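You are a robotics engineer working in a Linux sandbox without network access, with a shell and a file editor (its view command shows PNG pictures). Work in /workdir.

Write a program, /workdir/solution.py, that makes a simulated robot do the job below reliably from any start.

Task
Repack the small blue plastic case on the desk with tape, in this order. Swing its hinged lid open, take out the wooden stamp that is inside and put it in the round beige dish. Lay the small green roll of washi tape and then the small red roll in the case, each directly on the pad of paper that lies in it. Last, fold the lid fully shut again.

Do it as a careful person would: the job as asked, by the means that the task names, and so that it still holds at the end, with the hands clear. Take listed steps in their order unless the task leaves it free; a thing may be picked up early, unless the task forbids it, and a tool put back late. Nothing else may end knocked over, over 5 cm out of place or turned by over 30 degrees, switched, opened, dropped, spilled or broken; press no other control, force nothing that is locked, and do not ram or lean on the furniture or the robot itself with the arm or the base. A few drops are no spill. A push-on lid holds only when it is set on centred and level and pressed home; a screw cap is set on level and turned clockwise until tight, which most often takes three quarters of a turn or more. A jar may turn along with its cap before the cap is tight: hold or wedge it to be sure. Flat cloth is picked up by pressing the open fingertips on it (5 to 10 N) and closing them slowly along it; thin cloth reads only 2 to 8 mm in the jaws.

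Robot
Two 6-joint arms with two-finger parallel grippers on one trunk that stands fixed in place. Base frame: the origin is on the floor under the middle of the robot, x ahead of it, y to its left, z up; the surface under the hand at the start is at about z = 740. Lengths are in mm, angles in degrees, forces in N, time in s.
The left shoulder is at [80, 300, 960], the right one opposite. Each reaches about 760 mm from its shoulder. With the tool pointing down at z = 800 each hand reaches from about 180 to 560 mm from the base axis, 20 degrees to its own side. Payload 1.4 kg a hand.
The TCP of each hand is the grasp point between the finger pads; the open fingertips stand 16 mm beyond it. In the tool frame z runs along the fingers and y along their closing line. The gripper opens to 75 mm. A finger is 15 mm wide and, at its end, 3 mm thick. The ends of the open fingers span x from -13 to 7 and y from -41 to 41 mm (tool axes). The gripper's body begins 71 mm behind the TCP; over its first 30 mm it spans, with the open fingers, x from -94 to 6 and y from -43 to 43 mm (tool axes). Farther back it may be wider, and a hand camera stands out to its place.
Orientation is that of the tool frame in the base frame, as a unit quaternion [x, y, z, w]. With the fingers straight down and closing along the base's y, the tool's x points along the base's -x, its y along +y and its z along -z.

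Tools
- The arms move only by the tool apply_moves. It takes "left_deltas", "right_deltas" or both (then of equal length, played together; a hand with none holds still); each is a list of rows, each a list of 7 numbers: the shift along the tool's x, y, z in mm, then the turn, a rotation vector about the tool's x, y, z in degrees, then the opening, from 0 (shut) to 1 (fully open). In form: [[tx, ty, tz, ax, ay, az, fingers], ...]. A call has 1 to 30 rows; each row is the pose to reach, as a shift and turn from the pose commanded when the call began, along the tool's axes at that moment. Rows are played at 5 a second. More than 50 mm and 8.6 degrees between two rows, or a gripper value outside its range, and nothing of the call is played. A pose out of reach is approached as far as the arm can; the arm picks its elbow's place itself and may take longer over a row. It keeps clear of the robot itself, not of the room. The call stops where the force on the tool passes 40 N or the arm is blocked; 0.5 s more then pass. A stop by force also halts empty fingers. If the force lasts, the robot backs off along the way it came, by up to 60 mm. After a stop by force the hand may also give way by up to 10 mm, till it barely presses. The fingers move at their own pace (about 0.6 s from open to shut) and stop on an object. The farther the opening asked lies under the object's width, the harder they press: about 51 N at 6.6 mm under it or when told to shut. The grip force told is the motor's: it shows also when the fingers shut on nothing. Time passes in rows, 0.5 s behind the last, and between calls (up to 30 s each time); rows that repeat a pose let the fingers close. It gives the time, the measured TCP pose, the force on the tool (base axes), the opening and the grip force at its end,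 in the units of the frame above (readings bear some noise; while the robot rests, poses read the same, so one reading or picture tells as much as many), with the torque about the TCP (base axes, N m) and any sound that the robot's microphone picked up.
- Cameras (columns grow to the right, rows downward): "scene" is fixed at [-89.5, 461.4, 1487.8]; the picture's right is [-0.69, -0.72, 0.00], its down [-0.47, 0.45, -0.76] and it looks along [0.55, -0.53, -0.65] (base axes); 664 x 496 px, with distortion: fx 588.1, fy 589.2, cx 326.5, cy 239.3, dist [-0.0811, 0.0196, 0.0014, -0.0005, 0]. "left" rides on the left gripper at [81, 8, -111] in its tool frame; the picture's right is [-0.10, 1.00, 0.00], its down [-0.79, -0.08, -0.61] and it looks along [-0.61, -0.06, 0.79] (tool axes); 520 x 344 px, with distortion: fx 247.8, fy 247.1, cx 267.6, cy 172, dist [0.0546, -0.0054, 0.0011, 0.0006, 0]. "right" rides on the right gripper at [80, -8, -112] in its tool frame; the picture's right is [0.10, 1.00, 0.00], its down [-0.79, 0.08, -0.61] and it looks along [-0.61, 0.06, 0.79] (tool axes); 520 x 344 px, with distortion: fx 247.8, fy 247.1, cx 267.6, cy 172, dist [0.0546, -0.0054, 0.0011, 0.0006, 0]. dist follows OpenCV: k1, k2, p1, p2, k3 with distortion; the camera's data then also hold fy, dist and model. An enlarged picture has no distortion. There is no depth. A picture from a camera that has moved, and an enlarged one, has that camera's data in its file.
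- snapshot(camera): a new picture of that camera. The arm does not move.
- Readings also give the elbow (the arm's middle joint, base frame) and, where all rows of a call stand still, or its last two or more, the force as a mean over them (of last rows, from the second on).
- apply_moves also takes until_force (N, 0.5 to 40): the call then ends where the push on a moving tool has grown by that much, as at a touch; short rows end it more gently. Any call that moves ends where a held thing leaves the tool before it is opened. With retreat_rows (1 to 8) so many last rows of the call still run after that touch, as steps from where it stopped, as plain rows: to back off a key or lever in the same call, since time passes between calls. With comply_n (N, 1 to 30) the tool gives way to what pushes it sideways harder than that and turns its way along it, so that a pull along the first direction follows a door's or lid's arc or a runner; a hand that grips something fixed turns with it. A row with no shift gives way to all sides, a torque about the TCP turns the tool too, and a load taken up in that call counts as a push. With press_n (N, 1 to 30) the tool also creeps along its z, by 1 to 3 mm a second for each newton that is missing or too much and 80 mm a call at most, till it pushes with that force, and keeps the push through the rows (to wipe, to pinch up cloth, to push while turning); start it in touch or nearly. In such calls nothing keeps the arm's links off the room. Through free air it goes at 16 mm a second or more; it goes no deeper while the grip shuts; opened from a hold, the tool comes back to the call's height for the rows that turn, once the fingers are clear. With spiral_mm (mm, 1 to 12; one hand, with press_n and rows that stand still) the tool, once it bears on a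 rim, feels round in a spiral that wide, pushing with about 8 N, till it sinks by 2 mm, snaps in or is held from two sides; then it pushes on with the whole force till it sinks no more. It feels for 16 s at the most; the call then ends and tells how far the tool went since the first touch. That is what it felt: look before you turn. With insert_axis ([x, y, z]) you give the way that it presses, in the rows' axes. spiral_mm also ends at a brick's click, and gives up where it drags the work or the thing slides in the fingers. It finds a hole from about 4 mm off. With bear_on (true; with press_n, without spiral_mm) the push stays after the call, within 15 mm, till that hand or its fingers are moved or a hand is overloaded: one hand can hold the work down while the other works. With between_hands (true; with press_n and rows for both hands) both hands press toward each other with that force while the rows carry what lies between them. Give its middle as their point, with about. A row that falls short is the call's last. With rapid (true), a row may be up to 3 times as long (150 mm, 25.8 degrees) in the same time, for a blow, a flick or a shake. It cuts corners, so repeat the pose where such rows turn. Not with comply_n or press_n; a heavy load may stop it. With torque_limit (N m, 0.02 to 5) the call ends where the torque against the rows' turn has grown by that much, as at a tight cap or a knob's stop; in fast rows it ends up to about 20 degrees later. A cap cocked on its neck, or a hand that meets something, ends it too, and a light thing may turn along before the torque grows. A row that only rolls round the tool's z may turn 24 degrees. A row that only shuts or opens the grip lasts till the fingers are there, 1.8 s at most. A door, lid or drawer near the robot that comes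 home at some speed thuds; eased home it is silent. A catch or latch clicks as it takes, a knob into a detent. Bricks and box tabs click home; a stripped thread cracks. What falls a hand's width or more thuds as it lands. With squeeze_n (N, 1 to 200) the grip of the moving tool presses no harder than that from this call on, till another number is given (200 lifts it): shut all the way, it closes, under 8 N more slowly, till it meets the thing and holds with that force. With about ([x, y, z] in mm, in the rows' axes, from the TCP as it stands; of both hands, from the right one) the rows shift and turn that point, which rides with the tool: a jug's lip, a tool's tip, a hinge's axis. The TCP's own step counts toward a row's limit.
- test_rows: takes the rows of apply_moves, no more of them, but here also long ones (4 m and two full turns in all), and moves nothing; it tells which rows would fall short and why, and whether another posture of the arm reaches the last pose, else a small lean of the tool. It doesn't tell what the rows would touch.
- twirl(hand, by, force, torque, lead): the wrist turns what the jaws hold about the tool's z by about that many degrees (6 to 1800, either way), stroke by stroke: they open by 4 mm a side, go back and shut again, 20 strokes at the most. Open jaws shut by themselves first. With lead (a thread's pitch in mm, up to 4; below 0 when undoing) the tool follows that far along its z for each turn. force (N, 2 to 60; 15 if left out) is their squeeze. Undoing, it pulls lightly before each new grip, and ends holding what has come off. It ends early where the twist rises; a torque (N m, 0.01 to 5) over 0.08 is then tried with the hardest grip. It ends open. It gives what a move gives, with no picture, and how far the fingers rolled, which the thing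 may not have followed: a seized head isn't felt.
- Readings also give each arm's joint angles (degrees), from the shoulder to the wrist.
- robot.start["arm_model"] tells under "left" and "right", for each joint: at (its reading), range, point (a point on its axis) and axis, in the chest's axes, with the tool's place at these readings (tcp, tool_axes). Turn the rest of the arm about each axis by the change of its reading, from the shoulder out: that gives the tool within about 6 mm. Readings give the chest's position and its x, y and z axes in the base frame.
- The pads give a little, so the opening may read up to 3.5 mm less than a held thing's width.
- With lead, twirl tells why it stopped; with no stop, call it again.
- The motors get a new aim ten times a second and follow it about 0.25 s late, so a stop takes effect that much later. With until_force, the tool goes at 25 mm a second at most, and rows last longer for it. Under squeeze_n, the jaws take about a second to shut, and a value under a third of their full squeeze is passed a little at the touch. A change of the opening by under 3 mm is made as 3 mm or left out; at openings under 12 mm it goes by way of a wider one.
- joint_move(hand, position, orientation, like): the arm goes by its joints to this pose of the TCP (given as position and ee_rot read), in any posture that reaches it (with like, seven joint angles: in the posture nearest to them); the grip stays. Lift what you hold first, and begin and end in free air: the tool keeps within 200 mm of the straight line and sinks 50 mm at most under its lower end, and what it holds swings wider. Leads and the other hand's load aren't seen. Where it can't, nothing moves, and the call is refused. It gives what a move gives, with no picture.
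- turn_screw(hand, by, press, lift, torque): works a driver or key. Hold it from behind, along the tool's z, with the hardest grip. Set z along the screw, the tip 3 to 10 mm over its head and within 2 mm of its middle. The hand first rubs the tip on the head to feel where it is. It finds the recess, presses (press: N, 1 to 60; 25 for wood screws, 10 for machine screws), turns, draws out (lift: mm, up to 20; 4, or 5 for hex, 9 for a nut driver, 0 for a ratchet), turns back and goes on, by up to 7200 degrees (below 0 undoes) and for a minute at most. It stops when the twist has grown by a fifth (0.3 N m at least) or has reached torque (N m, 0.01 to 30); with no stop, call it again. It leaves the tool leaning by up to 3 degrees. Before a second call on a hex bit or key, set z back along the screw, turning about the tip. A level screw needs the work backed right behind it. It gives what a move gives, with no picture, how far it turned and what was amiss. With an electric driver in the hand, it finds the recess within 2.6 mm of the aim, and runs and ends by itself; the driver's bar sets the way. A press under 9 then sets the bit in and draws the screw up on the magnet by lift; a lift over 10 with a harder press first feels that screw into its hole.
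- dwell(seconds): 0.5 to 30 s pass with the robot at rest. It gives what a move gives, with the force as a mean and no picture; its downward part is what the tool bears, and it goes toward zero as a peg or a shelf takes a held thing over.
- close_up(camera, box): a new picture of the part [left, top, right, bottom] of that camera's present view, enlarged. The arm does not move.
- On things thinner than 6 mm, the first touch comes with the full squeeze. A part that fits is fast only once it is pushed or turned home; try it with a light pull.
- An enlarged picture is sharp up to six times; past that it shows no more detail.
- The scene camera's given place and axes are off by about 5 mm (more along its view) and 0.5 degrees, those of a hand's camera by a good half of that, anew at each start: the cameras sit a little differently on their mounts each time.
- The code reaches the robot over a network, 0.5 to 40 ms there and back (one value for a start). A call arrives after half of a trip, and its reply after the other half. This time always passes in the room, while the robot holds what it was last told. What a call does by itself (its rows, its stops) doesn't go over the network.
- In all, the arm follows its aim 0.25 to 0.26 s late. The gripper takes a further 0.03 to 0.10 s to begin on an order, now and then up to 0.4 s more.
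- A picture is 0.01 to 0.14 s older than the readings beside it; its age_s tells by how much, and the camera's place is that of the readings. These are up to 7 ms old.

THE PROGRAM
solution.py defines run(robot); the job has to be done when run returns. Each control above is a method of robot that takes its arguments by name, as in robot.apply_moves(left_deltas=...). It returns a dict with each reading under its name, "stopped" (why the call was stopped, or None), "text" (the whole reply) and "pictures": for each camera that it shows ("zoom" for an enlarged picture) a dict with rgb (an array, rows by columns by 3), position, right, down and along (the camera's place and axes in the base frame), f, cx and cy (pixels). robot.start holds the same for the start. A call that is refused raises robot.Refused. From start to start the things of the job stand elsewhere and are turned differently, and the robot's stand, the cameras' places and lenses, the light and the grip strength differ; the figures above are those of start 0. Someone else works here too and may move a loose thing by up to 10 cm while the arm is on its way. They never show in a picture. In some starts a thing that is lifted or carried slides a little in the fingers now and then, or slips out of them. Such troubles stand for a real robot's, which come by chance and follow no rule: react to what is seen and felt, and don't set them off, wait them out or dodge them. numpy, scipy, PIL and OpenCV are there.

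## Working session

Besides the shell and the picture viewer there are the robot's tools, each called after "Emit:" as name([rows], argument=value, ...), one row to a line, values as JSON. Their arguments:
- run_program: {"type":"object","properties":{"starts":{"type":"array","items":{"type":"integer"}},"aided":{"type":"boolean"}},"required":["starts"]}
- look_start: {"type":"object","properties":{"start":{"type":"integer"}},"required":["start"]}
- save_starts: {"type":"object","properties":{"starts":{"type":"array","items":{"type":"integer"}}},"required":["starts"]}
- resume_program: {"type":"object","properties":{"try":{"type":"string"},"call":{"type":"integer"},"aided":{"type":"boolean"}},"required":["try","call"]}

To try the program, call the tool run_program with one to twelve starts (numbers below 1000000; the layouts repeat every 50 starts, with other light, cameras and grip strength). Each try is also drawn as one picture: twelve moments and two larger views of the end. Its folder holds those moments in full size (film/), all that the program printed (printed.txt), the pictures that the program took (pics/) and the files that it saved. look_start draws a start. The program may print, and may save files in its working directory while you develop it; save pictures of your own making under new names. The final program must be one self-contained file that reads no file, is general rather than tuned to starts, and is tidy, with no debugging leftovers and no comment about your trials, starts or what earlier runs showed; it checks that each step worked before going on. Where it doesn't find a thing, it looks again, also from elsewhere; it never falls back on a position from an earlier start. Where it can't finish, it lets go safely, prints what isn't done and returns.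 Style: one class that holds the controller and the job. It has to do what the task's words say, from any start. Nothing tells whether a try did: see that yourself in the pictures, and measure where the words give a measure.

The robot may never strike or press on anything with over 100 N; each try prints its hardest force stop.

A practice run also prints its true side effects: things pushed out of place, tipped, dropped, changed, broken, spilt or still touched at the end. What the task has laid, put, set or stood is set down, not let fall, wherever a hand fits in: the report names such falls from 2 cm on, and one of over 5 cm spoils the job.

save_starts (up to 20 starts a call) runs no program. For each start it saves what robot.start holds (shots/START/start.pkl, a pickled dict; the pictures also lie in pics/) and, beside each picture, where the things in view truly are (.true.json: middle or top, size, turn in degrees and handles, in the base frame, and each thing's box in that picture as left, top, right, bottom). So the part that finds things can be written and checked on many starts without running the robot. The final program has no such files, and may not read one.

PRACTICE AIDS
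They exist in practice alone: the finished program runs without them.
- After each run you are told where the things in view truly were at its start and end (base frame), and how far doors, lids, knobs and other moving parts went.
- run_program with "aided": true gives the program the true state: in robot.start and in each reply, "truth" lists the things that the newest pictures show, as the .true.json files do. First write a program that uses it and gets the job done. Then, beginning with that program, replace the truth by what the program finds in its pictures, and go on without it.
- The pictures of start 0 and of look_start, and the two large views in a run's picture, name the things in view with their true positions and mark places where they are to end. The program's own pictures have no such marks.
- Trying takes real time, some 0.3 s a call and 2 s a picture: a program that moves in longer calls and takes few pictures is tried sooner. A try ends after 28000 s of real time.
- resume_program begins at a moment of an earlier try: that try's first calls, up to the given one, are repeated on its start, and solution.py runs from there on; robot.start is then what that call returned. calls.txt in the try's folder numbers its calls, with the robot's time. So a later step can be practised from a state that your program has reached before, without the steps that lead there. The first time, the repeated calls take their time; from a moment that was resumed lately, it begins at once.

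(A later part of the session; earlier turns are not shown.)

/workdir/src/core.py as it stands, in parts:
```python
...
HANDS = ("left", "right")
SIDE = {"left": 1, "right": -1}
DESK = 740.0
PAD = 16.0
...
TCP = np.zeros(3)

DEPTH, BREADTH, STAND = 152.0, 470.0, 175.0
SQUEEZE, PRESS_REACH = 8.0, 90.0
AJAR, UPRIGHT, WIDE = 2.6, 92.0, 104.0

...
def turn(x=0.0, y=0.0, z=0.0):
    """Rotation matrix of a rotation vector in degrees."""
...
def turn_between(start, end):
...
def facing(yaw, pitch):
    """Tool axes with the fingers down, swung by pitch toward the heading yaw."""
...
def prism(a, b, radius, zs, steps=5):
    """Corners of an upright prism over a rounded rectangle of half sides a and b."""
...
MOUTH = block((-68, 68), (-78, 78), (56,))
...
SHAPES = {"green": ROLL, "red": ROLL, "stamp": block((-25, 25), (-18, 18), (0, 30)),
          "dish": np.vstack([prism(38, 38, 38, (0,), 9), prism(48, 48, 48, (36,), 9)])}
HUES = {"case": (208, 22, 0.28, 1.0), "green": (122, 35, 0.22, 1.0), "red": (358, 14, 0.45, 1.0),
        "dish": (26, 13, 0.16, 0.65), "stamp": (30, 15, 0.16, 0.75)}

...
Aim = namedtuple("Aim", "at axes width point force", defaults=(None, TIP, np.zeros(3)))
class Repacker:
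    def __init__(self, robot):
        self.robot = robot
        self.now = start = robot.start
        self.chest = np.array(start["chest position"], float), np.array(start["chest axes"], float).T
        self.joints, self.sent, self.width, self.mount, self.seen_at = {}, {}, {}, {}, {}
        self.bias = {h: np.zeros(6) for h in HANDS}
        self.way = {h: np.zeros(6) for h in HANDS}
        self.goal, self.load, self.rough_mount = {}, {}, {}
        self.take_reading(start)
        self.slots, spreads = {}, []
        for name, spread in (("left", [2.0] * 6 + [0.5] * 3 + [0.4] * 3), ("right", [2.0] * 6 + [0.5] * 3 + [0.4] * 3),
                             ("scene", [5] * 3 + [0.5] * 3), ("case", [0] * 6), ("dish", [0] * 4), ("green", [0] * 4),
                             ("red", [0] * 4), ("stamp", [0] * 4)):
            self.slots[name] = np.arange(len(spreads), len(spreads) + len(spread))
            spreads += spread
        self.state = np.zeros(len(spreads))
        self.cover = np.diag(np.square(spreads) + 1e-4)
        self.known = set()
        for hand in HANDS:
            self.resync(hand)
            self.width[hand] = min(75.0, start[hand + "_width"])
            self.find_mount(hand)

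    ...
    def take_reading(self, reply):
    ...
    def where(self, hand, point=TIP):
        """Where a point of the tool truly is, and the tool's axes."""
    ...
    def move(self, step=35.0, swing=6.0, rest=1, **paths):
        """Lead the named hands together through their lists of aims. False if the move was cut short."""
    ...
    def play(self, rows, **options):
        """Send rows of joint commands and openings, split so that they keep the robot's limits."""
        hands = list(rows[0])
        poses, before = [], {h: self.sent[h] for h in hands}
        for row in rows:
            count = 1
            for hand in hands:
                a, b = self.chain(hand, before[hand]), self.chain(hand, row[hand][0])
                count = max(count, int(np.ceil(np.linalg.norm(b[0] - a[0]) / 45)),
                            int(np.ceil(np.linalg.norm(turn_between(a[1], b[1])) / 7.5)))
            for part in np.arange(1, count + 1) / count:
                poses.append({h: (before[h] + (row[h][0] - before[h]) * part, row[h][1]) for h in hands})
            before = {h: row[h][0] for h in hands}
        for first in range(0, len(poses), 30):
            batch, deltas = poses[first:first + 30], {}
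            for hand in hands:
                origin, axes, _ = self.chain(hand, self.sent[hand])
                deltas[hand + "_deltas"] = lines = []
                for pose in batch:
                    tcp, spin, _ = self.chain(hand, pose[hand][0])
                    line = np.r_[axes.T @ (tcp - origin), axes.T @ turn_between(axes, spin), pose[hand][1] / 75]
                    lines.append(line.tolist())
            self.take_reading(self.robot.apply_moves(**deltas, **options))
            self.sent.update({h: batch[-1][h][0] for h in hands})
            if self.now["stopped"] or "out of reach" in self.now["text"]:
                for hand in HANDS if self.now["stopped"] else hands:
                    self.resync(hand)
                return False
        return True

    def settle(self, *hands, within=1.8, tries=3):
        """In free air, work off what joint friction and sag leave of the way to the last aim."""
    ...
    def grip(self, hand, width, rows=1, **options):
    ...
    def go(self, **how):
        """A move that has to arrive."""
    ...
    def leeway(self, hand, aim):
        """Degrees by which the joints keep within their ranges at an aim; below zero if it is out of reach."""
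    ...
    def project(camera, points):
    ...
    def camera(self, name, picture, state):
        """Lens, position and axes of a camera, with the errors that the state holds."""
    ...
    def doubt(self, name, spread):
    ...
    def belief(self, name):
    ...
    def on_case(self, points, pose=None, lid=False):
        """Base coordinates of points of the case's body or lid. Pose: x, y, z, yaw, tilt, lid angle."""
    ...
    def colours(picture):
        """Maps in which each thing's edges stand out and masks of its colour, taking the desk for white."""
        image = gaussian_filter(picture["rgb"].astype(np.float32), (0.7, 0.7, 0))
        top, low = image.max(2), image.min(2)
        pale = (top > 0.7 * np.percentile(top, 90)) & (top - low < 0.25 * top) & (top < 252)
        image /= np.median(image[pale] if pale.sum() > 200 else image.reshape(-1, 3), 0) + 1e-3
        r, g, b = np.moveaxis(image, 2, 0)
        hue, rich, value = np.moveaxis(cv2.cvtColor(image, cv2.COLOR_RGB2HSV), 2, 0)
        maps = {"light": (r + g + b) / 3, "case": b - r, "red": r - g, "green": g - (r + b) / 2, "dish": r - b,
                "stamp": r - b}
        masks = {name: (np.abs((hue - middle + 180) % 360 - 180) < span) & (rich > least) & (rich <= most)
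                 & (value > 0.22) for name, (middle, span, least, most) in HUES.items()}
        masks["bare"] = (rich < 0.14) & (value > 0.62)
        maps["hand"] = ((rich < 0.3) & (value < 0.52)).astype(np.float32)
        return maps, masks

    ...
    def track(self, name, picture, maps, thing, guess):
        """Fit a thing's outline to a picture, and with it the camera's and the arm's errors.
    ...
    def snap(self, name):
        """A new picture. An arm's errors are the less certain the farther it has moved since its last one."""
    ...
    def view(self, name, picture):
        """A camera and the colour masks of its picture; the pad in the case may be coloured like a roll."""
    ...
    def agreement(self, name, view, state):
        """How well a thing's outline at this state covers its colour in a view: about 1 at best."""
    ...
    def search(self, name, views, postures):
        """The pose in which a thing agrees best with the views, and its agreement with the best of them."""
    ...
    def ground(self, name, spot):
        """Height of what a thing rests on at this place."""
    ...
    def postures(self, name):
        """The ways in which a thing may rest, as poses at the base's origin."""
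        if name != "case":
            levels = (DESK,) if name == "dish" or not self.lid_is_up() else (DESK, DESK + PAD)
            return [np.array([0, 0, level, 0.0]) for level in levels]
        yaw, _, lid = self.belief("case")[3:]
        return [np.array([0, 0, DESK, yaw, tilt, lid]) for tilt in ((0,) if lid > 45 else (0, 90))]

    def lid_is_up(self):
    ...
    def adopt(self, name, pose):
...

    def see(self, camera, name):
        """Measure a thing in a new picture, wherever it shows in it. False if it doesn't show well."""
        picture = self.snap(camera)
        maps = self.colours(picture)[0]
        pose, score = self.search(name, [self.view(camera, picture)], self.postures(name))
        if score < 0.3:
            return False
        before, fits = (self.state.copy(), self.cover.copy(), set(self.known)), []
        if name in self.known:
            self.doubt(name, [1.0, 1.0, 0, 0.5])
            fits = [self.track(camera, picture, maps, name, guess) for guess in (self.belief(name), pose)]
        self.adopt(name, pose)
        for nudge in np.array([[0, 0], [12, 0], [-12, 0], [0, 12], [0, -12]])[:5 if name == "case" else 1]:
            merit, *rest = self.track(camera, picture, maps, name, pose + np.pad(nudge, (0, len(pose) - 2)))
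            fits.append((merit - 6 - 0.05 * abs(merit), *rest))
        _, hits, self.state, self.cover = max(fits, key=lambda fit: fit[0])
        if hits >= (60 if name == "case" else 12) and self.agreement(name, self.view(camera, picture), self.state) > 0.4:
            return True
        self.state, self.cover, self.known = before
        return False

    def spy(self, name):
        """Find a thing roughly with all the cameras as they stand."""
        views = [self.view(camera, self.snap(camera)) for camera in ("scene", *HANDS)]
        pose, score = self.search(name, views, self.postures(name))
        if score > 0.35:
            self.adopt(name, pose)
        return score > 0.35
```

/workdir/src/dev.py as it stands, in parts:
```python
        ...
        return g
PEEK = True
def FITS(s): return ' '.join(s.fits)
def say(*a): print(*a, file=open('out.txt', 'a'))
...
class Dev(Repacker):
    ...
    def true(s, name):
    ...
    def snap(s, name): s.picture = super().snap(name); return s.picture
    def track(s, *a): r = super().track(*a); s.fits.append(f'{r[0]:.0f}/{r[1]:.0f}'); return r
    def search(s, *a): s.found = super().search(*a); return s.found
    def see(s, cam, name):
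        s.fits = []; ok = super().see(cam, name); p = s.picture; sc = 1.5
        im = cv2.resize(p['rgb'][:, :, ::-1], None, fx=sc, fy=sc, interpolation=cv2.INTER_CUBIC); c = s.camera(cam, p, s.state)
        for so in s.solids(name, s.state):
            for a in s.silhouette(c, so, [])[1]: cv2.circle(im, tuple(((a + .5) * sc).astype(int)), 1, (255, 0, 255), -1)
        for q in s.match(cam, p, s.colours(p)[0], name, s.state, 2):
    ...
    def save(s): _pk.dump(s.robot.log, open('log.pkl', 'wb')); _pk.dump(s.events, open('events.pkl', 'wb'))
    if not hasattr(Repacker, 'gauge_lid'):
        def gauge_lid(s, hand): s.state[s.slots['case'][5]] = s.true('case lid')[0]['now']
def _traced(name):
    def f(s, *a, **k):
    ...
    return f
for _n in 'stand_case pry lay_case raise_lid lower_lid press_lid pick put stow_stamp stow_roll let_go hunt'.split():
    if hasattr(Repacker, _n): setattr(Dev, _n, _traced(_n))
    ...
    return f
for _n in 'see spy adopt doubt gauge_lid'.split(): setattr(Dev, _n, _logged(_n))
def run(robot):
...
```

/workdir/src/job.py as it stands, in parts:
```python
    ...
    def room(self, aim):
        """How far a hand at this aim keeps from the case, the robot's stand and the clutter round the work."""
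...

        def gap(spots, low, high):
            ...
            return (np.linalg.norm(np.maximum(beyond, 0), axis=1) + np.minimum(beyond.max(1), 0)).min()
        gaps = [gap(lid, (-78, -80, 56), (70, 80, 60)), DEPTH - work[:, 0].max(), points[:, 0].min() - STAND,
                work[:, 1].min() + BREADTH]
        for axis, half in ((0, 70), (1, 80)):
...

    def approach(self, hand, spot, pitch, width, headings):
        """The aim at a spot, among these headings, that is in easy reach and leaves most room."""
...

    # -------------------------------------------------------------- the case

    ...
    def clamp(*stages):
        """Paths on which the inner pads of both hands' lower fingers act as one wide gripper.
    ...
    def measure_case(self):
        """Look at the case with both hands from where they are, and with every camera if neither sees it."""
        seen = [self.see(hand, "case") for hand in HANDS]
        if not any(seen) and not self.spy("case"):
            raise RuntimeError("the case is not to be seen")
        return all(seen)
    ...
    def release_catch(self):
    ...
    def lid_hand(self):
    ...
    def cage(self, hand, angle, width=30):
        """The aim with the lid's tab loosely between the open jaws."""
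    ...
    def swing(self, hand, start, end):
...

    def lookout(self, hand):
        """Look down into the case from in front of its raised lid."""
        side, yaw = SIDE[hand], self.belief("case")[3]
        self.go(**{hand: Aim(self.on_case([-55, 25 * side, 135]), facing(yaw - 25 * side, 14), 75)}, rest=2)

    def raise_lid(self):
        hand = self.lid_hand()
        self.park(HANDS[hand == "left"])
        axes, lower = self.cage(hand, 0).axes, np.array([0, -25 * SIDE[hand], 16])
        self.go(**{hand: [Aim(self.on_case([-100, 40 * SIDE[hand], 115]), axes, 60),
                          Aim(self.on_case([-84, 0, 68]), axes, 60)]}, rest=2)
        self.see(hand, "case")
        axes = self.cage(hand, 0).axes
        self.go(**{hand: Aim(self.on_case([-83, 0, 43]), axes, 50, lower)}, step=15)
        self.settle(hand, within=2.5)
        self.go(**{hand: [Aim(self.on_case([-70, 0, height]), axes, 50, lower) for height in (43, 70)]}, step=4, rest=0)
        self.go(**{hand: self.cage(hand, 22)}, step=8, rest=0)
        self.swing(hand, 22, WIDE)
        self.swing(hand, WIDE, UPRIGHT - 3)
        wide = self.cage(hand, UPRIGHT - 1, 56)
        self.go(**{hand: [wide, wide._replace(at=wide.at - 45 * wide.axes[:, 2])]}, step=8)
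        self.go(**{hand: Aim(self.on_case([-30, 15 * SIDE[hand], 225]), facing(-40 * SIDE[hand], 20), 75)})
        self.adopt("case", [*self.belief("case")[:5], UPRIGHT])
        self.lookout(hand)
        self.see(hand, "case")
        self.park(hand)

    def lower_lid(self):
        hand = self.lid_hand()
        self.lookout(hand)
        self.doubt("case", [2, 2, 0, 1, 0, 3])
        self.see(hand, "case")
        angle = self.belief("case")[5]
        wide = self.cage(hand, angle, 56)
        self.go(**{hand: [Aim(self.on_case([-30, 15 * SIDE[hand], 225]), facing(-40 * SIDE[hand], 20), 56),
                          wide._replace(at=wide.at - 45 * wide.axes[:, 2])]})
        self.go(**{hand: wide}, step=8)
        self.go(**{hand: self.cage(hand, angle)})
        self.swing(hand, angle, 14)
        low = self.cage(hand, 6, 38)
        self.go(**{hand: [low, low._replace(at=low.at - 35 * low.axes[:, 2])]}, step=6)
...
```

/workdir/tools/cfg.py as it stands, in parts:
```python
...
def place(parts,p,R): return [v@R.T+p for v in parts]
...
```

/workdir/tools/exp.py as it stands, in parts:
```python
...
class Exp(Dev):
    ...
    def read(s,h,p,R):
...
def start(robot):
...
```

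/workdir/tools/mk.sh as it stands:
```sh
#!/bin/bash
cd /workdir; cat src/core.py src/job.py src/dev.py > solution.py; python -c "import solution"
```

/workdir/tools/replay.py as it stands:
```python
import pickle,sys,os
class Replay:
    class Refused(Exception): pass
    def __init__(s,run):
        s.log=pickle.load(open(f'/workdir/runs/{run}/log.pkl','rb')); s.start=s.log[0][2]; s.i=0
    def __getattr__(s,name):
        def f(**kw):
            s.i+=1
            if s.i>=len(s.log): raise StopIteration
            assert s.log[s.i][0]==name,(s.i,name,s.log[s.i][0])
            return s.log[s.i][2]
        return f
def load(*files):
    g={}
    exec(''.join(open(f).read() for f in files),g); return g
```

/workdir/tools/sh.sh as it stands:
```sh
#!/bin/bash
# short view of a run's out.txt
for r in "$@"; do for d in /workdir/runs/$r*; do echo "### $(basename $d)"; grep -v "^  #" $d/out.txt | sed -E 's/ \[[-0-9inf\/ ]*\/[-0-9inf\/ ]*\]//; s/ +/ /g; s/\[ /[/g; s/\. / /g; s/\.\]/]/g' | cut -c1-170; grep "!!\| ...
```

```bash
cd /workdir; python - <<'E'
s=open('src/core.py').read()
s=s.replace("AJAR, UPRIGHT, WIDE = 2.6, 92.0, 104.0","AJAR, UPRIGHT, WIDE, FALLEN = 2.6, 90.0, 104.0, 135.0\nBERTHS = {\"green\": (-4, 29, PAD), \"red\": (-4, -29, PAD)}")
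s=s.replace('"dish": (26, 13, 0.16, 0.65), "stamp": (30, 15, 0.16, 0.75)','"dish": (26, 13, 0.16, 0.65), "stamp": (35, 13, 0.2, 0.8)')
s=s.replace('''            self.take_reading(self.robot.apply_moves(**deltas, **options))
''','''            try:
                self.take_reading(self.robot.apply_moves(**deltas, **options))
            except self.robot.Refused as refusal:
                self.goal.update(dict.fromkeys(hands))
                raise RuntimeError(refusal) from refusal
''')
old=s[s.index('    def see(self'):s.index('    def spy(self')]
new='''    def fits(self, camera, picture, name, pose):
        """Fits of a thing to a picture: from where it is believed to be, and afresh from about this pose."""
        maps, before = self.colours(picture)[0], (self.state.copy(), self.cover.copy(), set(self.known))
        if name in self.known:
            self.doubt(name, [1.0, 1.0, 0, 0.5])
            yield from [self.track(camera, picture, maps, name, guess) for guess in (self.belief(name), pose)]
        self.adopt(name, pose)
        for nudge in np.array([[0, 0], [12, 0], [-12, 0], [0, 12], [0, -12]])[:5 if name == "case" else 1]:
            merit, *rest = self.track(camera, picture, maps, name, pose + np.pad(nudge, (0, len(pose) - 2)))
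            yield merit - 6 - 0.05 * abs(merit), *rest
        self.state, self.cover, self.known = before

    def see(self, camera, name):
        """Measure a thing in a new picture, wherever it shows in it. False if it doesn't show well."""
        self.picture = picture = self.snap(camera)
        pose, score = self.search(name, [self.view(camera, picture)], self.postures(name))
        if score < 0.3:
            return False
        before, fits = (self.state.copy(), self.cover.copy()), list(self.fits(camera, picture, name, pose))
        if name == "case":
            lid = self.slots[name][5]
            pose[5] = self.state[lid] = (AJAR, 0, FALLEN, UPRIGHT)[np.digitize(pose[5], (AJAR / 2, 45, 115))]
            fits += [(merit - 3, *rest) for merit, *rest in self.fits(camera, picture, name, pose)]
        _, hits, self.state, self.cover = max(fits, key=lambda fit: fit[0])
        if hits >= (60 if name == "case" else 12) and self.agreement(name, self.view(camera, picture), self.state) > 0.4:
            self.known.add(name)
            return True
        self.state, self.cover = before
        return False

    def patch(self, camera, corners):
        """The pixels of the last picture that show a convex patch and aren't hidden by the hand."""
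        inside = np.zeros(self.picture["rgb"].shape[:2], np.uint8)
        outline = self.project(self.camera(camera, self.picture, self.state), corners).clip(-2000, 2000)
        cv2.fillConvexPoly(inside, cv2.convexHull(outline.astype(np.int32)), 1)
        return (inside > 0) & (self.colours(self.picture)[0]["hand"] == 0)

'''
s=s.replace(old,new)
s=s.replace('''        maps["hand"] =''','''        maps["hue"] = hue
        maps["hand"] =''')
s=s.replace('''            levels = (DESK,) if name == "dish" or not self.lid_is_up() else (DESK, DESK + PAD)''','''            levels = (DESK, DESK + PAD) if name == "stamp" else (DESK,)''')
open('src/core.py','w').write(s)

s=open('src/job.py').read()
s=s.replace('''        gaps = [gap(lid, (-78, -80, 56), (70, 80, 60)), DEPTH - work[:, 0].max(), points[:, 0].min() - STAND,
                work[:, 1].min() + BREADTH]''','''        gaps = [gap(lid, (-78, -80, 56), (70, 80, 60)), points[:, 0].min() - STAND]
        gaps += [gap(work, low, high) for low, high in CLUTTER]''')
s=s.replace('''        self.see(hand, "case")
        self.gauge_lid(hand)
        self.go(**{hand: beside''','''        self.see(hand, "case")
        self.go(**{hand: beside''')
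old=s[s.index('    def lookout(self'):]
new='''    def lookout(self, hand):
        """Look down on the case from in front of where its lid rises. Whether the lid is off the case's mouth."""
        side = SIDE[hand]
        for _ in range(3):
            case = self.belief("case")
            self.travel(hand, Aim(self.on_case([-55, 25 * side, 135]), facing(case[3] - 25 * side, 14)))
            if self.see(hand, "case") and np.linalg.norm((self.belief("case") - case)[:2]) < 25:
                return self.colours(self.picture)[1]["case"][self.patch(hand, self.on_case(MOUTH))].mean() < 0.8
            self.spy("case")
        raise RuntimeError("the case is not to be seen")

    def raise_lid(self):
        hand = self.lid_hand()
        side = SIDE[hand]
        self.park(HANDS[hand == "left"])
        axes, lower = self.cage(hand, 0).axes, np.array([0, -25 * side, 16])
        self.go(**{hand: [Aim(self.on_case([-100, 40 * side, 115]), axes, 60),
                          Aim(self.on_case([-84, 0, 68]), axes, 60)]}, rest=2)
        self.see(hand, "case")
        axes = self.cage(hand, 0).axes
        self.go(**{hand: Aim(self.on_case([-83, 0, 43]), axes, 50, lower)}, step=15)
        self.settle(hand, within=2.5)
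        self.go(**{hand: [Aim(self.on_case([-70, 0, height]), axes, 50, lower) for height in (43, 70)]}, step=4, rest=0)
        self.go(**{hand: self.cage(hand, 22)}, step=8, rest=0)
        self.swing(hand, 22, WIDE)
        self.swing(hand, WIDE, UPRIGHT - 1)
        wide = self.cage(hand, UPRIGHT + 1, 56)
        self.go(**{hand: [wide, self.above(wide, 45, 0)]}, step=8)
        self.go(**{hand: Aim(self.on_case([-30, 15 * side, 225]), facing(-40 * side, 20), 75)})
        self.adopt("case", [*self.belief("case")[:5], UPRIGHT])
        if not self.lookout(hand):
            self.adopt("case", [*self.belief("case")[:5], AJAR])
            raise RuntimeError("the lid did not stay up")

    def open_lid(self):
        self.release_catch()
        self.raise_lid()
        self.park(self.lid_hand())

    def lower_lid(self, hand):
        angle = self.belief("case")[5]
        wide = self.cage(hand, angle, 56)
        self.go(**{hand: [Aim(self.on_case([-30, 15 * SIDE[hand], 225]), facing(-40 * SIDE[hand], 20), 56),
                          self.above(wide, 45, 0)]})
        self.go(**{hand: wide}, step=8)
        self.go(**{hand: self.cage(hand, angle)})
        self.swing(hand, angle, 14)
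        low = self.cage(hand, 6, 38)
        self.go(**{hand: [low, self.above(low, 35, 0)]}, step=6)
        self.adopt("case", [*self.belief("case")[:5], AJAR])

    def press_lid(self, hand):
        def aim(height, force=0.0):
            return Aim(self.on_case([-56, 0, height]), facing(self.belief("case")[3] - 25 * SIDE[hand], 10), 20,
                       force=np.array([0, 0, -force]))
        self.go(**{hand: aim(95)}, rest=2)
        self.see(hand, "case")
        self.go(**{hand: aim(62)}, step=6, rest=0)
        for force in (6, 11, 16, 21, 25):
            if not self.move(**{hand: aim(60, force)}, step=12, rest=2) or "click" in self.now["text"]:
                break
        self.move(**{hand: [aim(62), aim(90)]}, step=15)

    def shut_lid(self):
        hand = self.lid_hand()
        self.park(HANDS[hand == "left"])
        self.doubt("case", [2, 2, 0, 1, 0, 3 * self.lid_is_up()])
        if self.lookout(hand):
            self.lower_lid(hand)
            if self.lookout(hand):
                self.adopt("case", [*self.belief("case")[:5], UPRIGHT])
                raise RuntimeError("the lid did not come down")
        elif self.lid_is_up():
            self.adopt("case", [*self.belief("case")[:5], AJAR])
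        self.press_lid(hand)
        self.go(**self.clamp((self.on_case([-74, 0, 85]), self.belief("case")[3], 0, 45, 0, 0)), rest=2)
        if not self.measure_case() or self.belief("case")[5] > AJAR / 2:
            raise RuntimeError("the lid's catch has not taken")

    # ------------------------------------------------------ stamp and rolls

    @staticmethod
    def above(aim, back, up):
        return aim._replace(at=aim.at - back * aim.axes[:, 2] + [0, 0, up])

    def holds(self, hand):
        return self.width[hand] == 0 and self.now[hand + "_width"] > 10

    def in_case(self, name):
        return name in self.known and name != "dish" and self.ground(name, self.belief(name)) > DESK

    def travel(self, hand, aim):
        """Go to an aim at a safe height and by a lane in front of the lid, with open jaws unless they hold a thing."""
        at, axes = self.where(hand, TCP)
        end, width = aim.at - aim.axes @ aim.point, 0 if self.holds(hand) else 75
        level, lane = max(DESK + 100, end[2]), self.belief("case")[0] - 40
        path = [Aim([*at[:2], max(at[2], DESK + 100)], axes, None, TCP)]
        if abs(at[1] - end[1]) > 60 or np.linalg.norm(turn_between(axes, aim.axes)) > 30:
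            path += [Aim([min(at[0], lane), at[1], max(at[2], level)], axes, width, TCP),
                     Aim([min(end[0], lane), end[1], level], aim.axes, width, TCP)]
        path += [Aim([*end[:2], level], aim.axes, width, TCP), Aim(end, aim.axes, width, TCP)]
        self.go(**{hand: path}, step=25, rest=2)

    def watch(self, hand, spot, height=95):
        """Turn a hand's camera on a spot of the desk."""
        heading = np.clip(self.bearing(hand, spot), -40, 40)
        at = [*spot[:2], DESK + height] - turn(z=heading) @ [20, 0, 0]
        self.travel(hand, Aim([np.clip(at[0], 330, self.anchor[0] + 55), *at[1:]], facing(heading, 20), point=TCP))

    def sight(self, hand, name):
        """Measure a thing from close by; where it isn't as believed, search the desk for it."""
        vantages = [self.anchor[:3] + [x, y * SIDE[hand], 0] for x, y in ((-30, 250), (40, 170), (30, 350), (-60, 140))]
        if name not in self.known:
            self.spy(name)
        for _ in range(10):
            if name in self.known:
                believed = self.belief(name)
                self.lookout(hand) if self.in_case(name) else self.watch(hand, believed)
                if not self.see(hand, name):
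                    self.known.remove(name)
                elif np.linalg.norm((self.belief(name) - believed)[:2]) < 40:
                    return
            elif vantages:
                self.watch(hand, vantages.pop(0), 170)
                if not self.see(hand, name) and not self.spy(name) and name == "stamp":
                    self.lookout(hand)
                    self.see(hand, name)
        raise RuntimeError(f"the {name} is not to be seen")

    def grasp(self, hand, name):
        """The aim at which the open jaws stand round a thing."""
        pose = self.belief(name)
        if name == "stamp":
            yaws = [yaw for yaw in pose[3] + np.arange(-720, 721, 180) if -115 < yaw < 115]
            return self.approach(hand, pose[:3] + [0, 0, 21], 42, 56, yaws, 9)
        return self.approach(hand, pose[:3] + [0, 0, 18], 32, 64 if self.in_case(name) else 70, np.arange(-30, 101, 10))

    def pick(self, hand, name):
        """Grip a thing, looking at it again on the way down, and note how it lies in the hand."""
        if name == "stamp" or not self.in_case(name):
            self.sight(hand, name)
        self.travel(hand, self.above(self.grasp(hand, name), 25, 45 if self.in_case(name) else 15))
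        for back, up in ((12, 18), (0, 12)):
            believed = self.belief(name)
            if name == "stamp" or not self.in_case(name):
                if not self.see(hand, name) or np.linalg.norm((self.belief(name) - believed)[:2]) > 15:
                    raise RuntimeError(f"the {name} is no longer where it was")
            aim = self.grasp(hand, name)
            self.go(**{hand: self.above(aim, back, up)}, step=12, rest=2)
        self.settle(hand, within=2.5)
        self.go(**{hand: aim}, step=5)
        self.grip(hand, 0, 3, squeeze_n=18)
        at, axes = self.where(hand, TCP)
        self.held = axes.T @ (self.belief(name)[:3] - at) * [1, 0, 1]
        self.handled.add(name)
        if abs(self.now[hand + "_width"] - GIRTH[name]) > 6:
            self.grip(hand, aim.width, 3)
            raise RuntimeError(f"the jaws missed the {name}")

    def berth(self, hand, name):
        """The aim at which the held thing rests in its place."""
        if name == "stamp":
            spot, pitch, width, headings = self.belief("dish")[:3] + [0, 0, 5], 42, 48, np.arange(-60, 61, 10)
        else:
            spot, pitch, width, headings = self.on_case(BERTHS[name]), 32, 56, self.belief("case")[3] + np.array([80, 90])
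        aim = self.approach(hand, spot + [0, 0, 19], pitch, width, headings)
        return aim._replace(at=spot - aim.axes @ self.held)

    def put(self, hand, aim):
        """Set the held thing down at an aim and draw the hand away."""
        self.go(**{hand: self.above(aim, 0, 20)._replace(width=None)}, step=12)
        self.settle(hand, within=2.5, tries=2)
        self.go(**{hand: aim._replace(width=None, force=np.array([0, 0, -1.0]))}, step=4, rest=2)
        if self.where(hand, TCP)[0][2] - aim.at[2] > 9:
            raise RuntimeError("something is in the way of setting down")
        self.grip(hand, aim.width, 3)
        self.go(**{hand: self.above(aim, 5, 25)}, step=8, rest=0)
        self.go(**{hand: self.above(aim, 20, 65)}, step=20)

    def is_stowed(self, hand, name):
        if name == "stamp":
            self.sight(hand, "dish")
            hue, dish = self.colours(self.picture)[0]["hue"], self.belief("dish")[:3]
            inner, whole = (self.patch(hand, dish + corners) for corners in (prism(36, 36, 36, (35,)), SHAPES["dish"]))
            return (np.abs(hue[inner] - np.median(hue[whole & ~inner]) - 17) < 9).mean() > 0.12
        self.lookout(hand)
        return True

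    def stow(self, hand, name):
        """Take the stamp to the dish or a roll to the pad."""
        if not self.holds(hand):
            if name in self.handled and self.is_stowed(hand, name):
                return
            self.pick(hand, name)
        if name == "stamp":
            self.sight(hand, "dish")
        else:
            self.lookout(hand)
        self.travel(hand, self.above(self.berth(hand, name), 15, 55))
        self.see(hand, "dish" if name == "stamp" else "case")
        self.put(hand, self.berth(hand, name))
        if not self.is_stowed(hand, name):
            raise RuntimeError(f"the {name} does not lie in its place")
        self.park(hand)

    # --------------------------------------------------------------- the job

    def survey(self):
        """Find the case; each hand's looks at it from two sides also tell how far that arm is off its readings."""
        if not self.spy("case"):
            raise RuntimeError("the case is not to be seen")
        self.anchor = self.belief("case")
        for hand, side in SIDE.items():
            yaw = self.belief("case")[3]
            for at, axes in (([-105, 55 * side, 120], facing(yaw - 15 * side, 25)),
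                             ([-70, 125 * side, 110], turn(z=yaw) @ turn(x=-45 * side) @ facing(0, 5))):
                self.go(**{hand: Aim(self.on_case(at), axes, 75)}, rest=2)
                self.see(hand, "case")
        self.anchor = self.belief("case")

    def back_off(self):
        """Raise the hands that are low, with their jaws as they are."""
        for hand in HANDS:
            at, axes = self.where(hand, TCP)
            if at[2] < DESK + 95:
                self.move(**{hand: Aim([*at[:2], DESK + 100], axes, None, TCP)}, step=12)

    def run(self):
        steps = [("find the case", self.survey), ("open the lid", self.open_lid),
                 ("put the stamp in the dish", lambda: self.stow("left", "stamp")),
                 ("lay the green roll in the case", lambda: self.stow("right", "green")),
                 ("lay the red roll in the case", lambda: self.stow("right", "red")), ("shut the lid", self.shut_lid)]
        setbacks = 0
        while steps and setbacks < 6:
            try:
                steps[0][1]()
                steps, setbacks = steps[1:], 0
            except RuntimeError as trouble:
                print(f"Trying to {steps[0][0]}: {trouble}")
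                setbacks += 1
                self.back_off()
        for hand in HANDS:
            self.park(hand)
        if steps:
            print("Not done:", "; ".join(words for words, _ in steps))
'''
s=s.replace(old,new)
old=s[s.index('    def approach(self'):s.index('    # -------------------------------------------------------------- the case')]
new='''    def bearing(self, hand, spot):
        shoulder = self.chest[0] + self.chest[1] @ self.robot.start["arm_model"][hand]["point"][0]
        return np.degrees(np.arctan2(spot[1] - shoulder[1], spot[0] - shoulder[0]))

    def approach(self, hand, spot, pitch, width, headings, short=0):
        """The aim at a spot, or short of it, among these headings that is in easy reach and leaves most room."""
        def aim(heading):
            return Aim(spot - turn(z=heading) @ [short, 0, 0], facing(heading, pitch), width, TCP)

        def worth(heading):
            return (min(self.room(aim(heading)), 22) + 2 * min(self.leeway(hand, aim(heading)), 8)
                    - 0.03 * abs(heading - self.bearing(hand, spot)))
        best = aim(max(headings, key=worth))
        if self.room(best) < -3 or self.leeway(hand, best) < 1:
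            raise RuntimeError("there is no room to reach in")
        return best

    def park(self, hand):
        at = self.anchor[:3] + [-70, 265 * SIDE[hand], 170]
        self.travel(hand, Aim(np.maximum(at, [360, -999, 0]), facing(0, 12)))

'''
s=s.replace(old,new)
open('src/job.py','w').write(s)

s=open('src/core.py').read()
s=s.replace("DEPTH, BREADTH, STAND = 152.0, 470.0, 175.0","""STAND = 175.0
CLUTTER = [((152, -999, 180), (999, 999, 999)), ((150, -5, -99), (999, 999, 999)), ((150, -999, -99), (999, -365, 999)),
           ((-999, -999, -99), (999, -470, 999))]
GIRTH = {"stamp": 35, "green": 46, "red": 46}""")
s=s.replace("        self.known = set()\n","        self.known, self.handled = set(), set()\n        self.anchor = self.home = self.held = self.picture = None\n")
open('src/core.py','w').write(s)
s=open('src/dev.py').read()
s=s.replace('''    if not hasattr(Repacker, 'gauge_lid'):
        def gauge_lid(s, hand): s.state[s.slots['case'][5]] = s.true('case lid')[0]['now']
''','').replace("see spy adopt doubt gauge_lid","see spy adopt doubt").replace("PEEK = True","PEEK = False")
s=s.replace("s.fits = []","s.merits = []").replace("s.fits.append","s.merits.append").replace("join(s.fits)","join(s.merits)")
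s=s.replace("stow_stamp stow_roll let_go hunt","stow let_go sight shut_lid back_off")
s=s.replace("def _traced(name):","def print(*a, _p=print, **k): _p(*a, **k) if k else (_p(*a), say('>>>', *a))\ndef _traced(name):")
open('src/dev.py','w').write(s)
E
tools/mk.sh
```

```text
(no output)
```

Emit:
run_program(starts=[7], aided=true)

```text
start 7: the program ran to its end; ended at 307 s after 155 calls; force stops 0; side effects: gel pen tipped; gel pen tipped; gel pen tipped; gel pen tipped; gel pen was pushed out of place; gel pen was pushed out of place; picture: runs/038_start7/film.png
truly, at the start (base frame, mm): autumn leaves project case lid middle [459.0, -30.0, 798.0], turned to -0.0 degrees (shut 0.0, open 170.0); rubber stamp middle [460.0, -30.0, 771.0], turned -180.0 degrees; sorting dish middle [366.0, 309.0, 758.0], turned -75.0 degrees; washi tape middle [420.0, -322.0, 747.0], turned -137.0 degrees; paper pad middle [460.0, -30.0, 750.0], turned -90.0 degrees; washi tape middle [562.0, -321.0, 747.0], turned 113.0 degrees; sequin packet middle [536.0, 385.0, 875.0], turned 179.0 degrees; sequin packet middle [532.0, 387.0, 846.0], turned 180.0 degrees; sequin packet middle [536.0, 386.0, 817.0], turned 178.0 degrees; sequin packet middle [531.0, 393.0, 788.0], turned -179.0 degrees; basket middle [535.0, 390.0, 802.0], turned -90.0 degrees; class card middle [400.0, -430.0, 741.0], turned -180.0 degrees; sequin packet middle [532.0, 389.0, 759.0], turned -178.0 degrees; stapler arm middle [635.0, 239.0, 781.0], turned to -0.0 degrees (shut 0.0, open 9.0); stapler middle [635.0, 240.0, 756.0], turned -100.0 degrees; gel pen middle [655.0, -209.0, 979.0], turned -31.0 degrees
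truly, at the end (base frame, mm): autumn leaves project case lid middle [450.0, -32.0, 798.0], turned to -0.0 degrees (shut 0.0, open 170.0); rubber stamp middle [362.0, 311.0, 760.0], turned -179.0 degrees; sorting dish middle [368.0, 310.0, 758.0], turned -76.0 degrees; washi tape middle [450.0, -5.0, 763.0], turned -46.0 degrees; paper pad middle [461.0, -31.0, 750.0], turned -88.0 degrees; washi tape middle [562.0, -321.0, 747.0], turned 113.0 degrees; sequin packet middle [536.0, 385.0, 875.0], turned 179.0 degrees; sequin packet middle [532.0, 387.0, 846.0], turned 180.0 degrees; class card middle [400.0, -430.0, 741.0], turned 180.0 degrees; sequin packet middle [536.0, 386.0, 817.0], turned 178.0 degrees; basket middle [535.0, 390.0, 802.0], turned -90.0 degrees; sequin packet middle [531.0, 393.0, 788.0], turned -179.0 degrees; sequin packet middle [532.0, 389.0, 759.0], turned -178.0 degrees; coloured pencil middle [648.0, 114.0, 910.0], turned -176.0 degrees; stapler arm middle [635.0, 239.0, 781.0], turned to -0.0 degrees (shut 0.0, open 9.0); coloured pencil middle [646.0, 98.0, 910.0], turned -117.0 degrees
truly, parts that move: autumn leaves project case lid turns from 0 (shut) to 170 (open) degrees: -0 at the start, -0 to 105.5 on the way, -0 at the end; stapler arm turns from 0 (shut) to 9 (open) degrees: -0 at the start, -0 to -0 on the way, -0 at the end
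Trying to lay the red roll in the case: the jaws missed the red
```

```bash
cd /workdir; tools/sh.sh 038 | sed -n '/raise_lid/,$p'
```

```text
== raise_lid
#52 see r case ok 0.77>0.73 [447 -27.4 740 2.1 -0 2.6] dpiv [0.9 4.2 -0 ] dtab [1.2 3.8 -0.3] lid 2.6
#61 see r case ok 0.91>0.69 [450.2 -29.2 740 2.5 -0 91.9] dpiv [-0.9 3 -0 ] dtab [2.2 3.3 -0.1] lid 91.0
== stow left stamp
== pick left stamp
== sight left stamp
#65 spy stamp ok 0.74 [479.5 -28.4 756 6 ] d [-11.5 0.6 0 ] yaw -178.0 tilt 0
#67 see l case ok 0.95>0.96 [450.7 -28.1 740 2 0 92.1] dpiv [-0.4 3.4 0 ] dtab [3.2 3.6 -0.1] lid 91.0
#68 see l stamp ok 0.86>0.87 [493.7 -26.5 755.9 0.4] d [2.7 2.5 -0.1] yaw -178.0 tilt 0
#70 see l stamp ok 0.89>0.88 [494.2 -25.9 756 1 ] d [3.2 3.1 -0 ] yaw -178.0 tilt 0
#72 see l stamp ok 0.89>0.87 [494.7 -25.9 755.9 1.1] d [3.7 3.1 -0.1] yaw -178.0 tilt 0
== sight left dish
#78 spy dish ok 0.96 [352.5 304.8 740 0 ] d [-13.5 -4.2 0 ] yaw -75.0 tilt 0
#80 see l dish ok 0.78>0.79 [368.1 312.8 740 0 ] d [2.1 3.8 -0 ] yaw -75.0 tilt 0
#82 see l dish ok 0.81>0.81 [369 312.3 740 0 ] d [3 3.3 -0 ] yaw -75.0 tilt 0
== put left
== sight left dish
#90 see l dish ok 0.90>0.89 [368.9 312.4 740 -0 ] d [0.9 2.4 -0 ] yaw -76.0 tilt 0
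== stow right green
== pick right green
== sight right green
#94 spy green ok 0.65 [420.7 -322.5 740 0 ] d [0.7 -0.5 0 ] yaw -137.0 tilt 0
#96 see r green ok 0.76>0.82 [426.5 -323.1 740 0 ] d [6.5 -1.1 -0 ] yaw -137.0 tilt 0
#98 see r green ok 0.87>0.87 [427.4 -323.1 740 -0 ] d [7.4 -1.1 -0 ] yaw -137.0 tilt 0
#100 see r green ok 0.86>0.87 [426.9 -322.9 740 -0 ] d [6.9 -0.9 -0 ] yaw -137.0 tilt 0
#105 see r case ok 0.92>0.97 [450.8 -28.9 740.1 2.2 -0 92.1] dpiv [-0.3 2.9 0.1] dtab [3.1 3.1 -0.1] lid 91.0
#107 see r case FAIL 0.80>0.07 [450.8 -28.9 740.1 2.2 -0 92.1] dpiv [-0.3 2.9 0.1] dtab [3.1 3.1 -0.1] lid 91.0
== put right
#114 see r case ok 0.93>0.93 [450.9 -29.3 740.1 2.3 -0 92.4] dpiv [-0.2 2.6 0.1] dtab [-1 2.9 -0.1] lid 92.9
== stow right red
== pick right red
== sight right red
#118 spy red ok 0.70 [561.2 -320.8 740 0 ] d [-0.8 0.2 0 ] yaw 113.0 tilt 0
#120 see r red ok 0.87>0.88 [567.4 -321.1 740 -0 ] d [5.4 -0.1 -0 ] yaw 113.0 tilt 0
#123 see r red ok 0.85>0.85 [567.1 -320.6 740 0 ] d [5.1 0.4 -0 ] yaw 113.0 tilt 0
#125 see r red ok 0.85>0.85 [566.6 -320.4 740 0 ] d [4.6 0.6 -0 ] yaw 113.0 tilt 0
>>> Trying to lay the red roll in the case: the jaws missed the red
== back_off
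== stow right red
#135 see r case ok 0.89>0.66 [450.6 -29.7 740.1 2.3 0 92.6] dpiv [-0.5 2.1 0.1] dtab [-0.7 2.5 -0.1] lid 92.9
== shut_lid
#138 see r case ok 0.93>0.93 [451.6 -31.2 740.1 2.1 0 93.4] dpiv [0.6 0.5 0.1] dtab [2.4 0.8 -0.3] lid 92.9
== lower_lid right
#145 see r case ok 0.89>0.89 [452.5 -30.8 740 2.3 0 2.6] dpiv [1.5 1 0 ] dtab [1.8 0.2 -0.3] lid 2.6
== press_lid right
#147 see r case ok 0.84>0.79 [451.7 -29.6 740 2.4 0 2.6] dpiv [0.6 2.4 0 ] dtab [1 1.2 -0.3] lid 2.6
#152 see l case ok 0.90>0.82 [452.6 -31.4 740 2.3 0 0 ] dpiv [1.6 0.5 0 ] dtab [1.7 -0.4 0 ] lid -0.0
#153 see r case ok 0.89>0.82 [453 -30.7 740 2.2 0 -0 ] dpiv [2 1 0] dtab [2.1 0.4 0 ] lid -0.0
 #122 234.0 r tcp [ 575.7 -336.6 813.5] err [ 8.3 -2.3 19.3] defl 17 F [1.5, -1.3, 2.3] w 74.6 0.0 !!the right forearm leant on something, up to 5 N
 #124 235.6 r tcp [ 582.6 -339.9 810.8] err [ 15.5 -13. 24.6] defl 26 F [2.8, -3.0, 3.1] w 71.8 0.1 !!the right forearm leant on something, up to 7 N
 #126 237.4 r tcp [ 588.8 -340.8 809.5] err [ 22.2 -20.3 39.5] defl 43 F [2.6, -3.8, 5.8] w 71.8 0.1 !!the right forearm leant on something, up to 10 N
 #127 238.3 r tcp [ 589.4 -340. 810.3] err [ 22.8 -19.6 40.3] defl 64 F [-4.7, -4.1, 6.9] w 71.8 0.1 !!the right forearm leant on something, up to 14 N
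 #128 239.3 r tcp [ 590.5 -340.8 811.8] err [ 24. -20.4 41.8] defl 95 F [-8.3, -4.6, 11.8] w 71.8 0.1 !!the right forearm leant on something, up to 18 N
 #129 240.2 r tcp [ 590. -340.2 812.1] err [ 23.5 -19.8 42.1] defl 126 F [-3.5, -8.5, 16.8] w 71.8 0.0 !!the right forearm leant on something, up to 24 N
 #130 241.6 r tcp [ 594.6 -338.1 811.4] err [ 28.1 -17.7 53.4] defl 119 F [-5.0, -8.0, 16.0] w 71.8 0.1 !!the right forearm leant on something, up to 26 N
 #131 246.9 r tcp [ 596.4 -337.8 812.3] err [ 29.9 -17.3 54.3] defl 120 F [-7.8, -7.1, 16.1] w 0.0 0.1 !!the right forearm leant on something, up to 24 N
 #132 248.5 r tcp [ 596.3 -337.6 812.4] err [ 29.7 -17.2 54.4] defl 120 F [-8.1, -6.9, 15.8] w 70.5 0.1 !!the right forearm leant on something, up to 24 N
 #133 250.9 r tcp [ 587.8 -311.9 823.7] err [ -8.4 25.7 -16.3] defl 15 F [-2.1, 1.0, -3.2] w 70.5 0.0 !!the right forearm leant on something, up to 24 N
 #149 291.9 r tcp [392.7 -32.9 820.3] err [-0.6 0.4 4.5] defl 30 F [0.7, -1.0, 9.5] w 21.1 0.0 !!heard: click
```

```bash
cd /workdir; R=runs/038_start7; ls $R/film | tr '\n' ' '; python - <<'E'
import pickle,numpy as np
from scipy.spatial.transform import Rotation as Ro
np.set_printoptions(precision=1,suppress=True)
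L=pickle.load(open('/workdir/runs/038_start7/log.pkl','rb'))
m=L[0][2]['arm_model']['right']; print({k:np.array(v).round(1).tolist() for k,v in m.items() if k in('point','tcp')})
for n in (119,122,124):
    r=L[n][2]; print(n,r['right_position'],Ro.from_quat(r['right_ee_rot']).as_matrix().round(2).T.tolist(),r['right_joint angles'],r['right_elbow'])
E
cat tools/plan.py | head -50; python tools/sheet.py view/s.jpg 3 560 $R/film/09* $R/film/10* $R/v123* $R/v114* $R/v107* $R/v090*
```

```text
00_0s.png 01_15s.png 02_43s.png 03_70s.png 04_92s.png 05_115s.png 06_139s.png 07_156s.png 08_180s.png 09_223s.png 10_262s.png 11_307s.png {'point': [[60.0, -300.0, -40.9], [80.0, -300.1, 0.0], [80.0, -300.1, 0.0], [198.7, -300.6, 235.8], [440.8, -301.8, 165.1], [480.5, -302.0, 91.2], [441.1, -302.0, 55.8]], 'tcp': [397.5, -302.7, -75.4]}
119 [515.8, -321.5, 834.3] [[-0.94, 0.06, -0.34], [0.05, 1.0, 0.02], [0.34, 0.0, -0.94]] [-3.2, 37.7, 0.0, 87.8, 34.6, 88.7, 0.2] [241.0, -309.8, 1169.1]
122 [573.8, -339.1, 810.2] [[0.01, -0.84, -0.54], [-1.0, 0.02, -0.04], [0.04, 0.54, -0.84]] [-10.4, 69.3, 0.0, 35.9, 78.5, 57.1, -101.3] [322.1, -348.1, 1054.0]
124 [579.2, -337.0, 807.2] [[0.01, -0.84, -0.54], [-1.0, 0.03, -0.06], [0.07, 0.54, -0.84]] [-10.1, 68.7, 0.0, 37.8, 75.5, 56.9, -100.0] [321.9, -346.1, 1055.8]
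import sys; sys.path.insert(0,'/workdir/tools')
from cfg import *
from replay import load
g=load('/workdir/src/core.py'); turn=g['turn']; facing=g['facing']; SIDE=g['SIDE']; HINGE=g['HINGE']
def handfull(w): return hand(w)+[box((-140,-60),(-32,32),(-198,-134))]
def room(c):
    c=np.array([c[0],c[1],740.])
    return dict(shelf=box((157,380),(-392,24),(188,205))+c, items=box((169,380),(-392,24),(205,310))+c, leg=box((158,176),(5,23),(0,190))+c,
      clips=box((150,260),(82,181),(0,100))+c, cup=box((165,240),(95,175),(100,240))+c, basket=box((-10,160),(305,535),(0,150))+c,
      beam=box((-100,170),(-500,500),(700,905)), desk=box((-138,400),(-600,600),(-30,0))+c)
def lidat(c,th):
    L=box((-69.5,69.5),(-79.5,79.5),(56,59)); return (L-HINGE)@turn(y=th).T+HINGE+[c[0],c[1],740]
def check(h,tcp,R,w,c,extra={},skip=()):
    q,e=ik(h,tcp,R); lo,hi=np.array([M[h]['range'][j] for j in J]).T; m=np.minimum(q-lo,hi-q)
    H=place(handfull(w),tcp,R); O=dict(room(c),**extra)
    D={k:dist(H,[v]) for k,v in O.items() if k not in skip}; k=min(D,key=lambda k:D[k][0])
    return f'e{e:.0f} m{m.min():.0f}(J{m.argmin()+1}) {k}:{D[k][0]:.0f}/{D[k][1]}'
CASES=((410,20),(460,-30),(460,70),(510,-30),(510,20),(510,70))
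```

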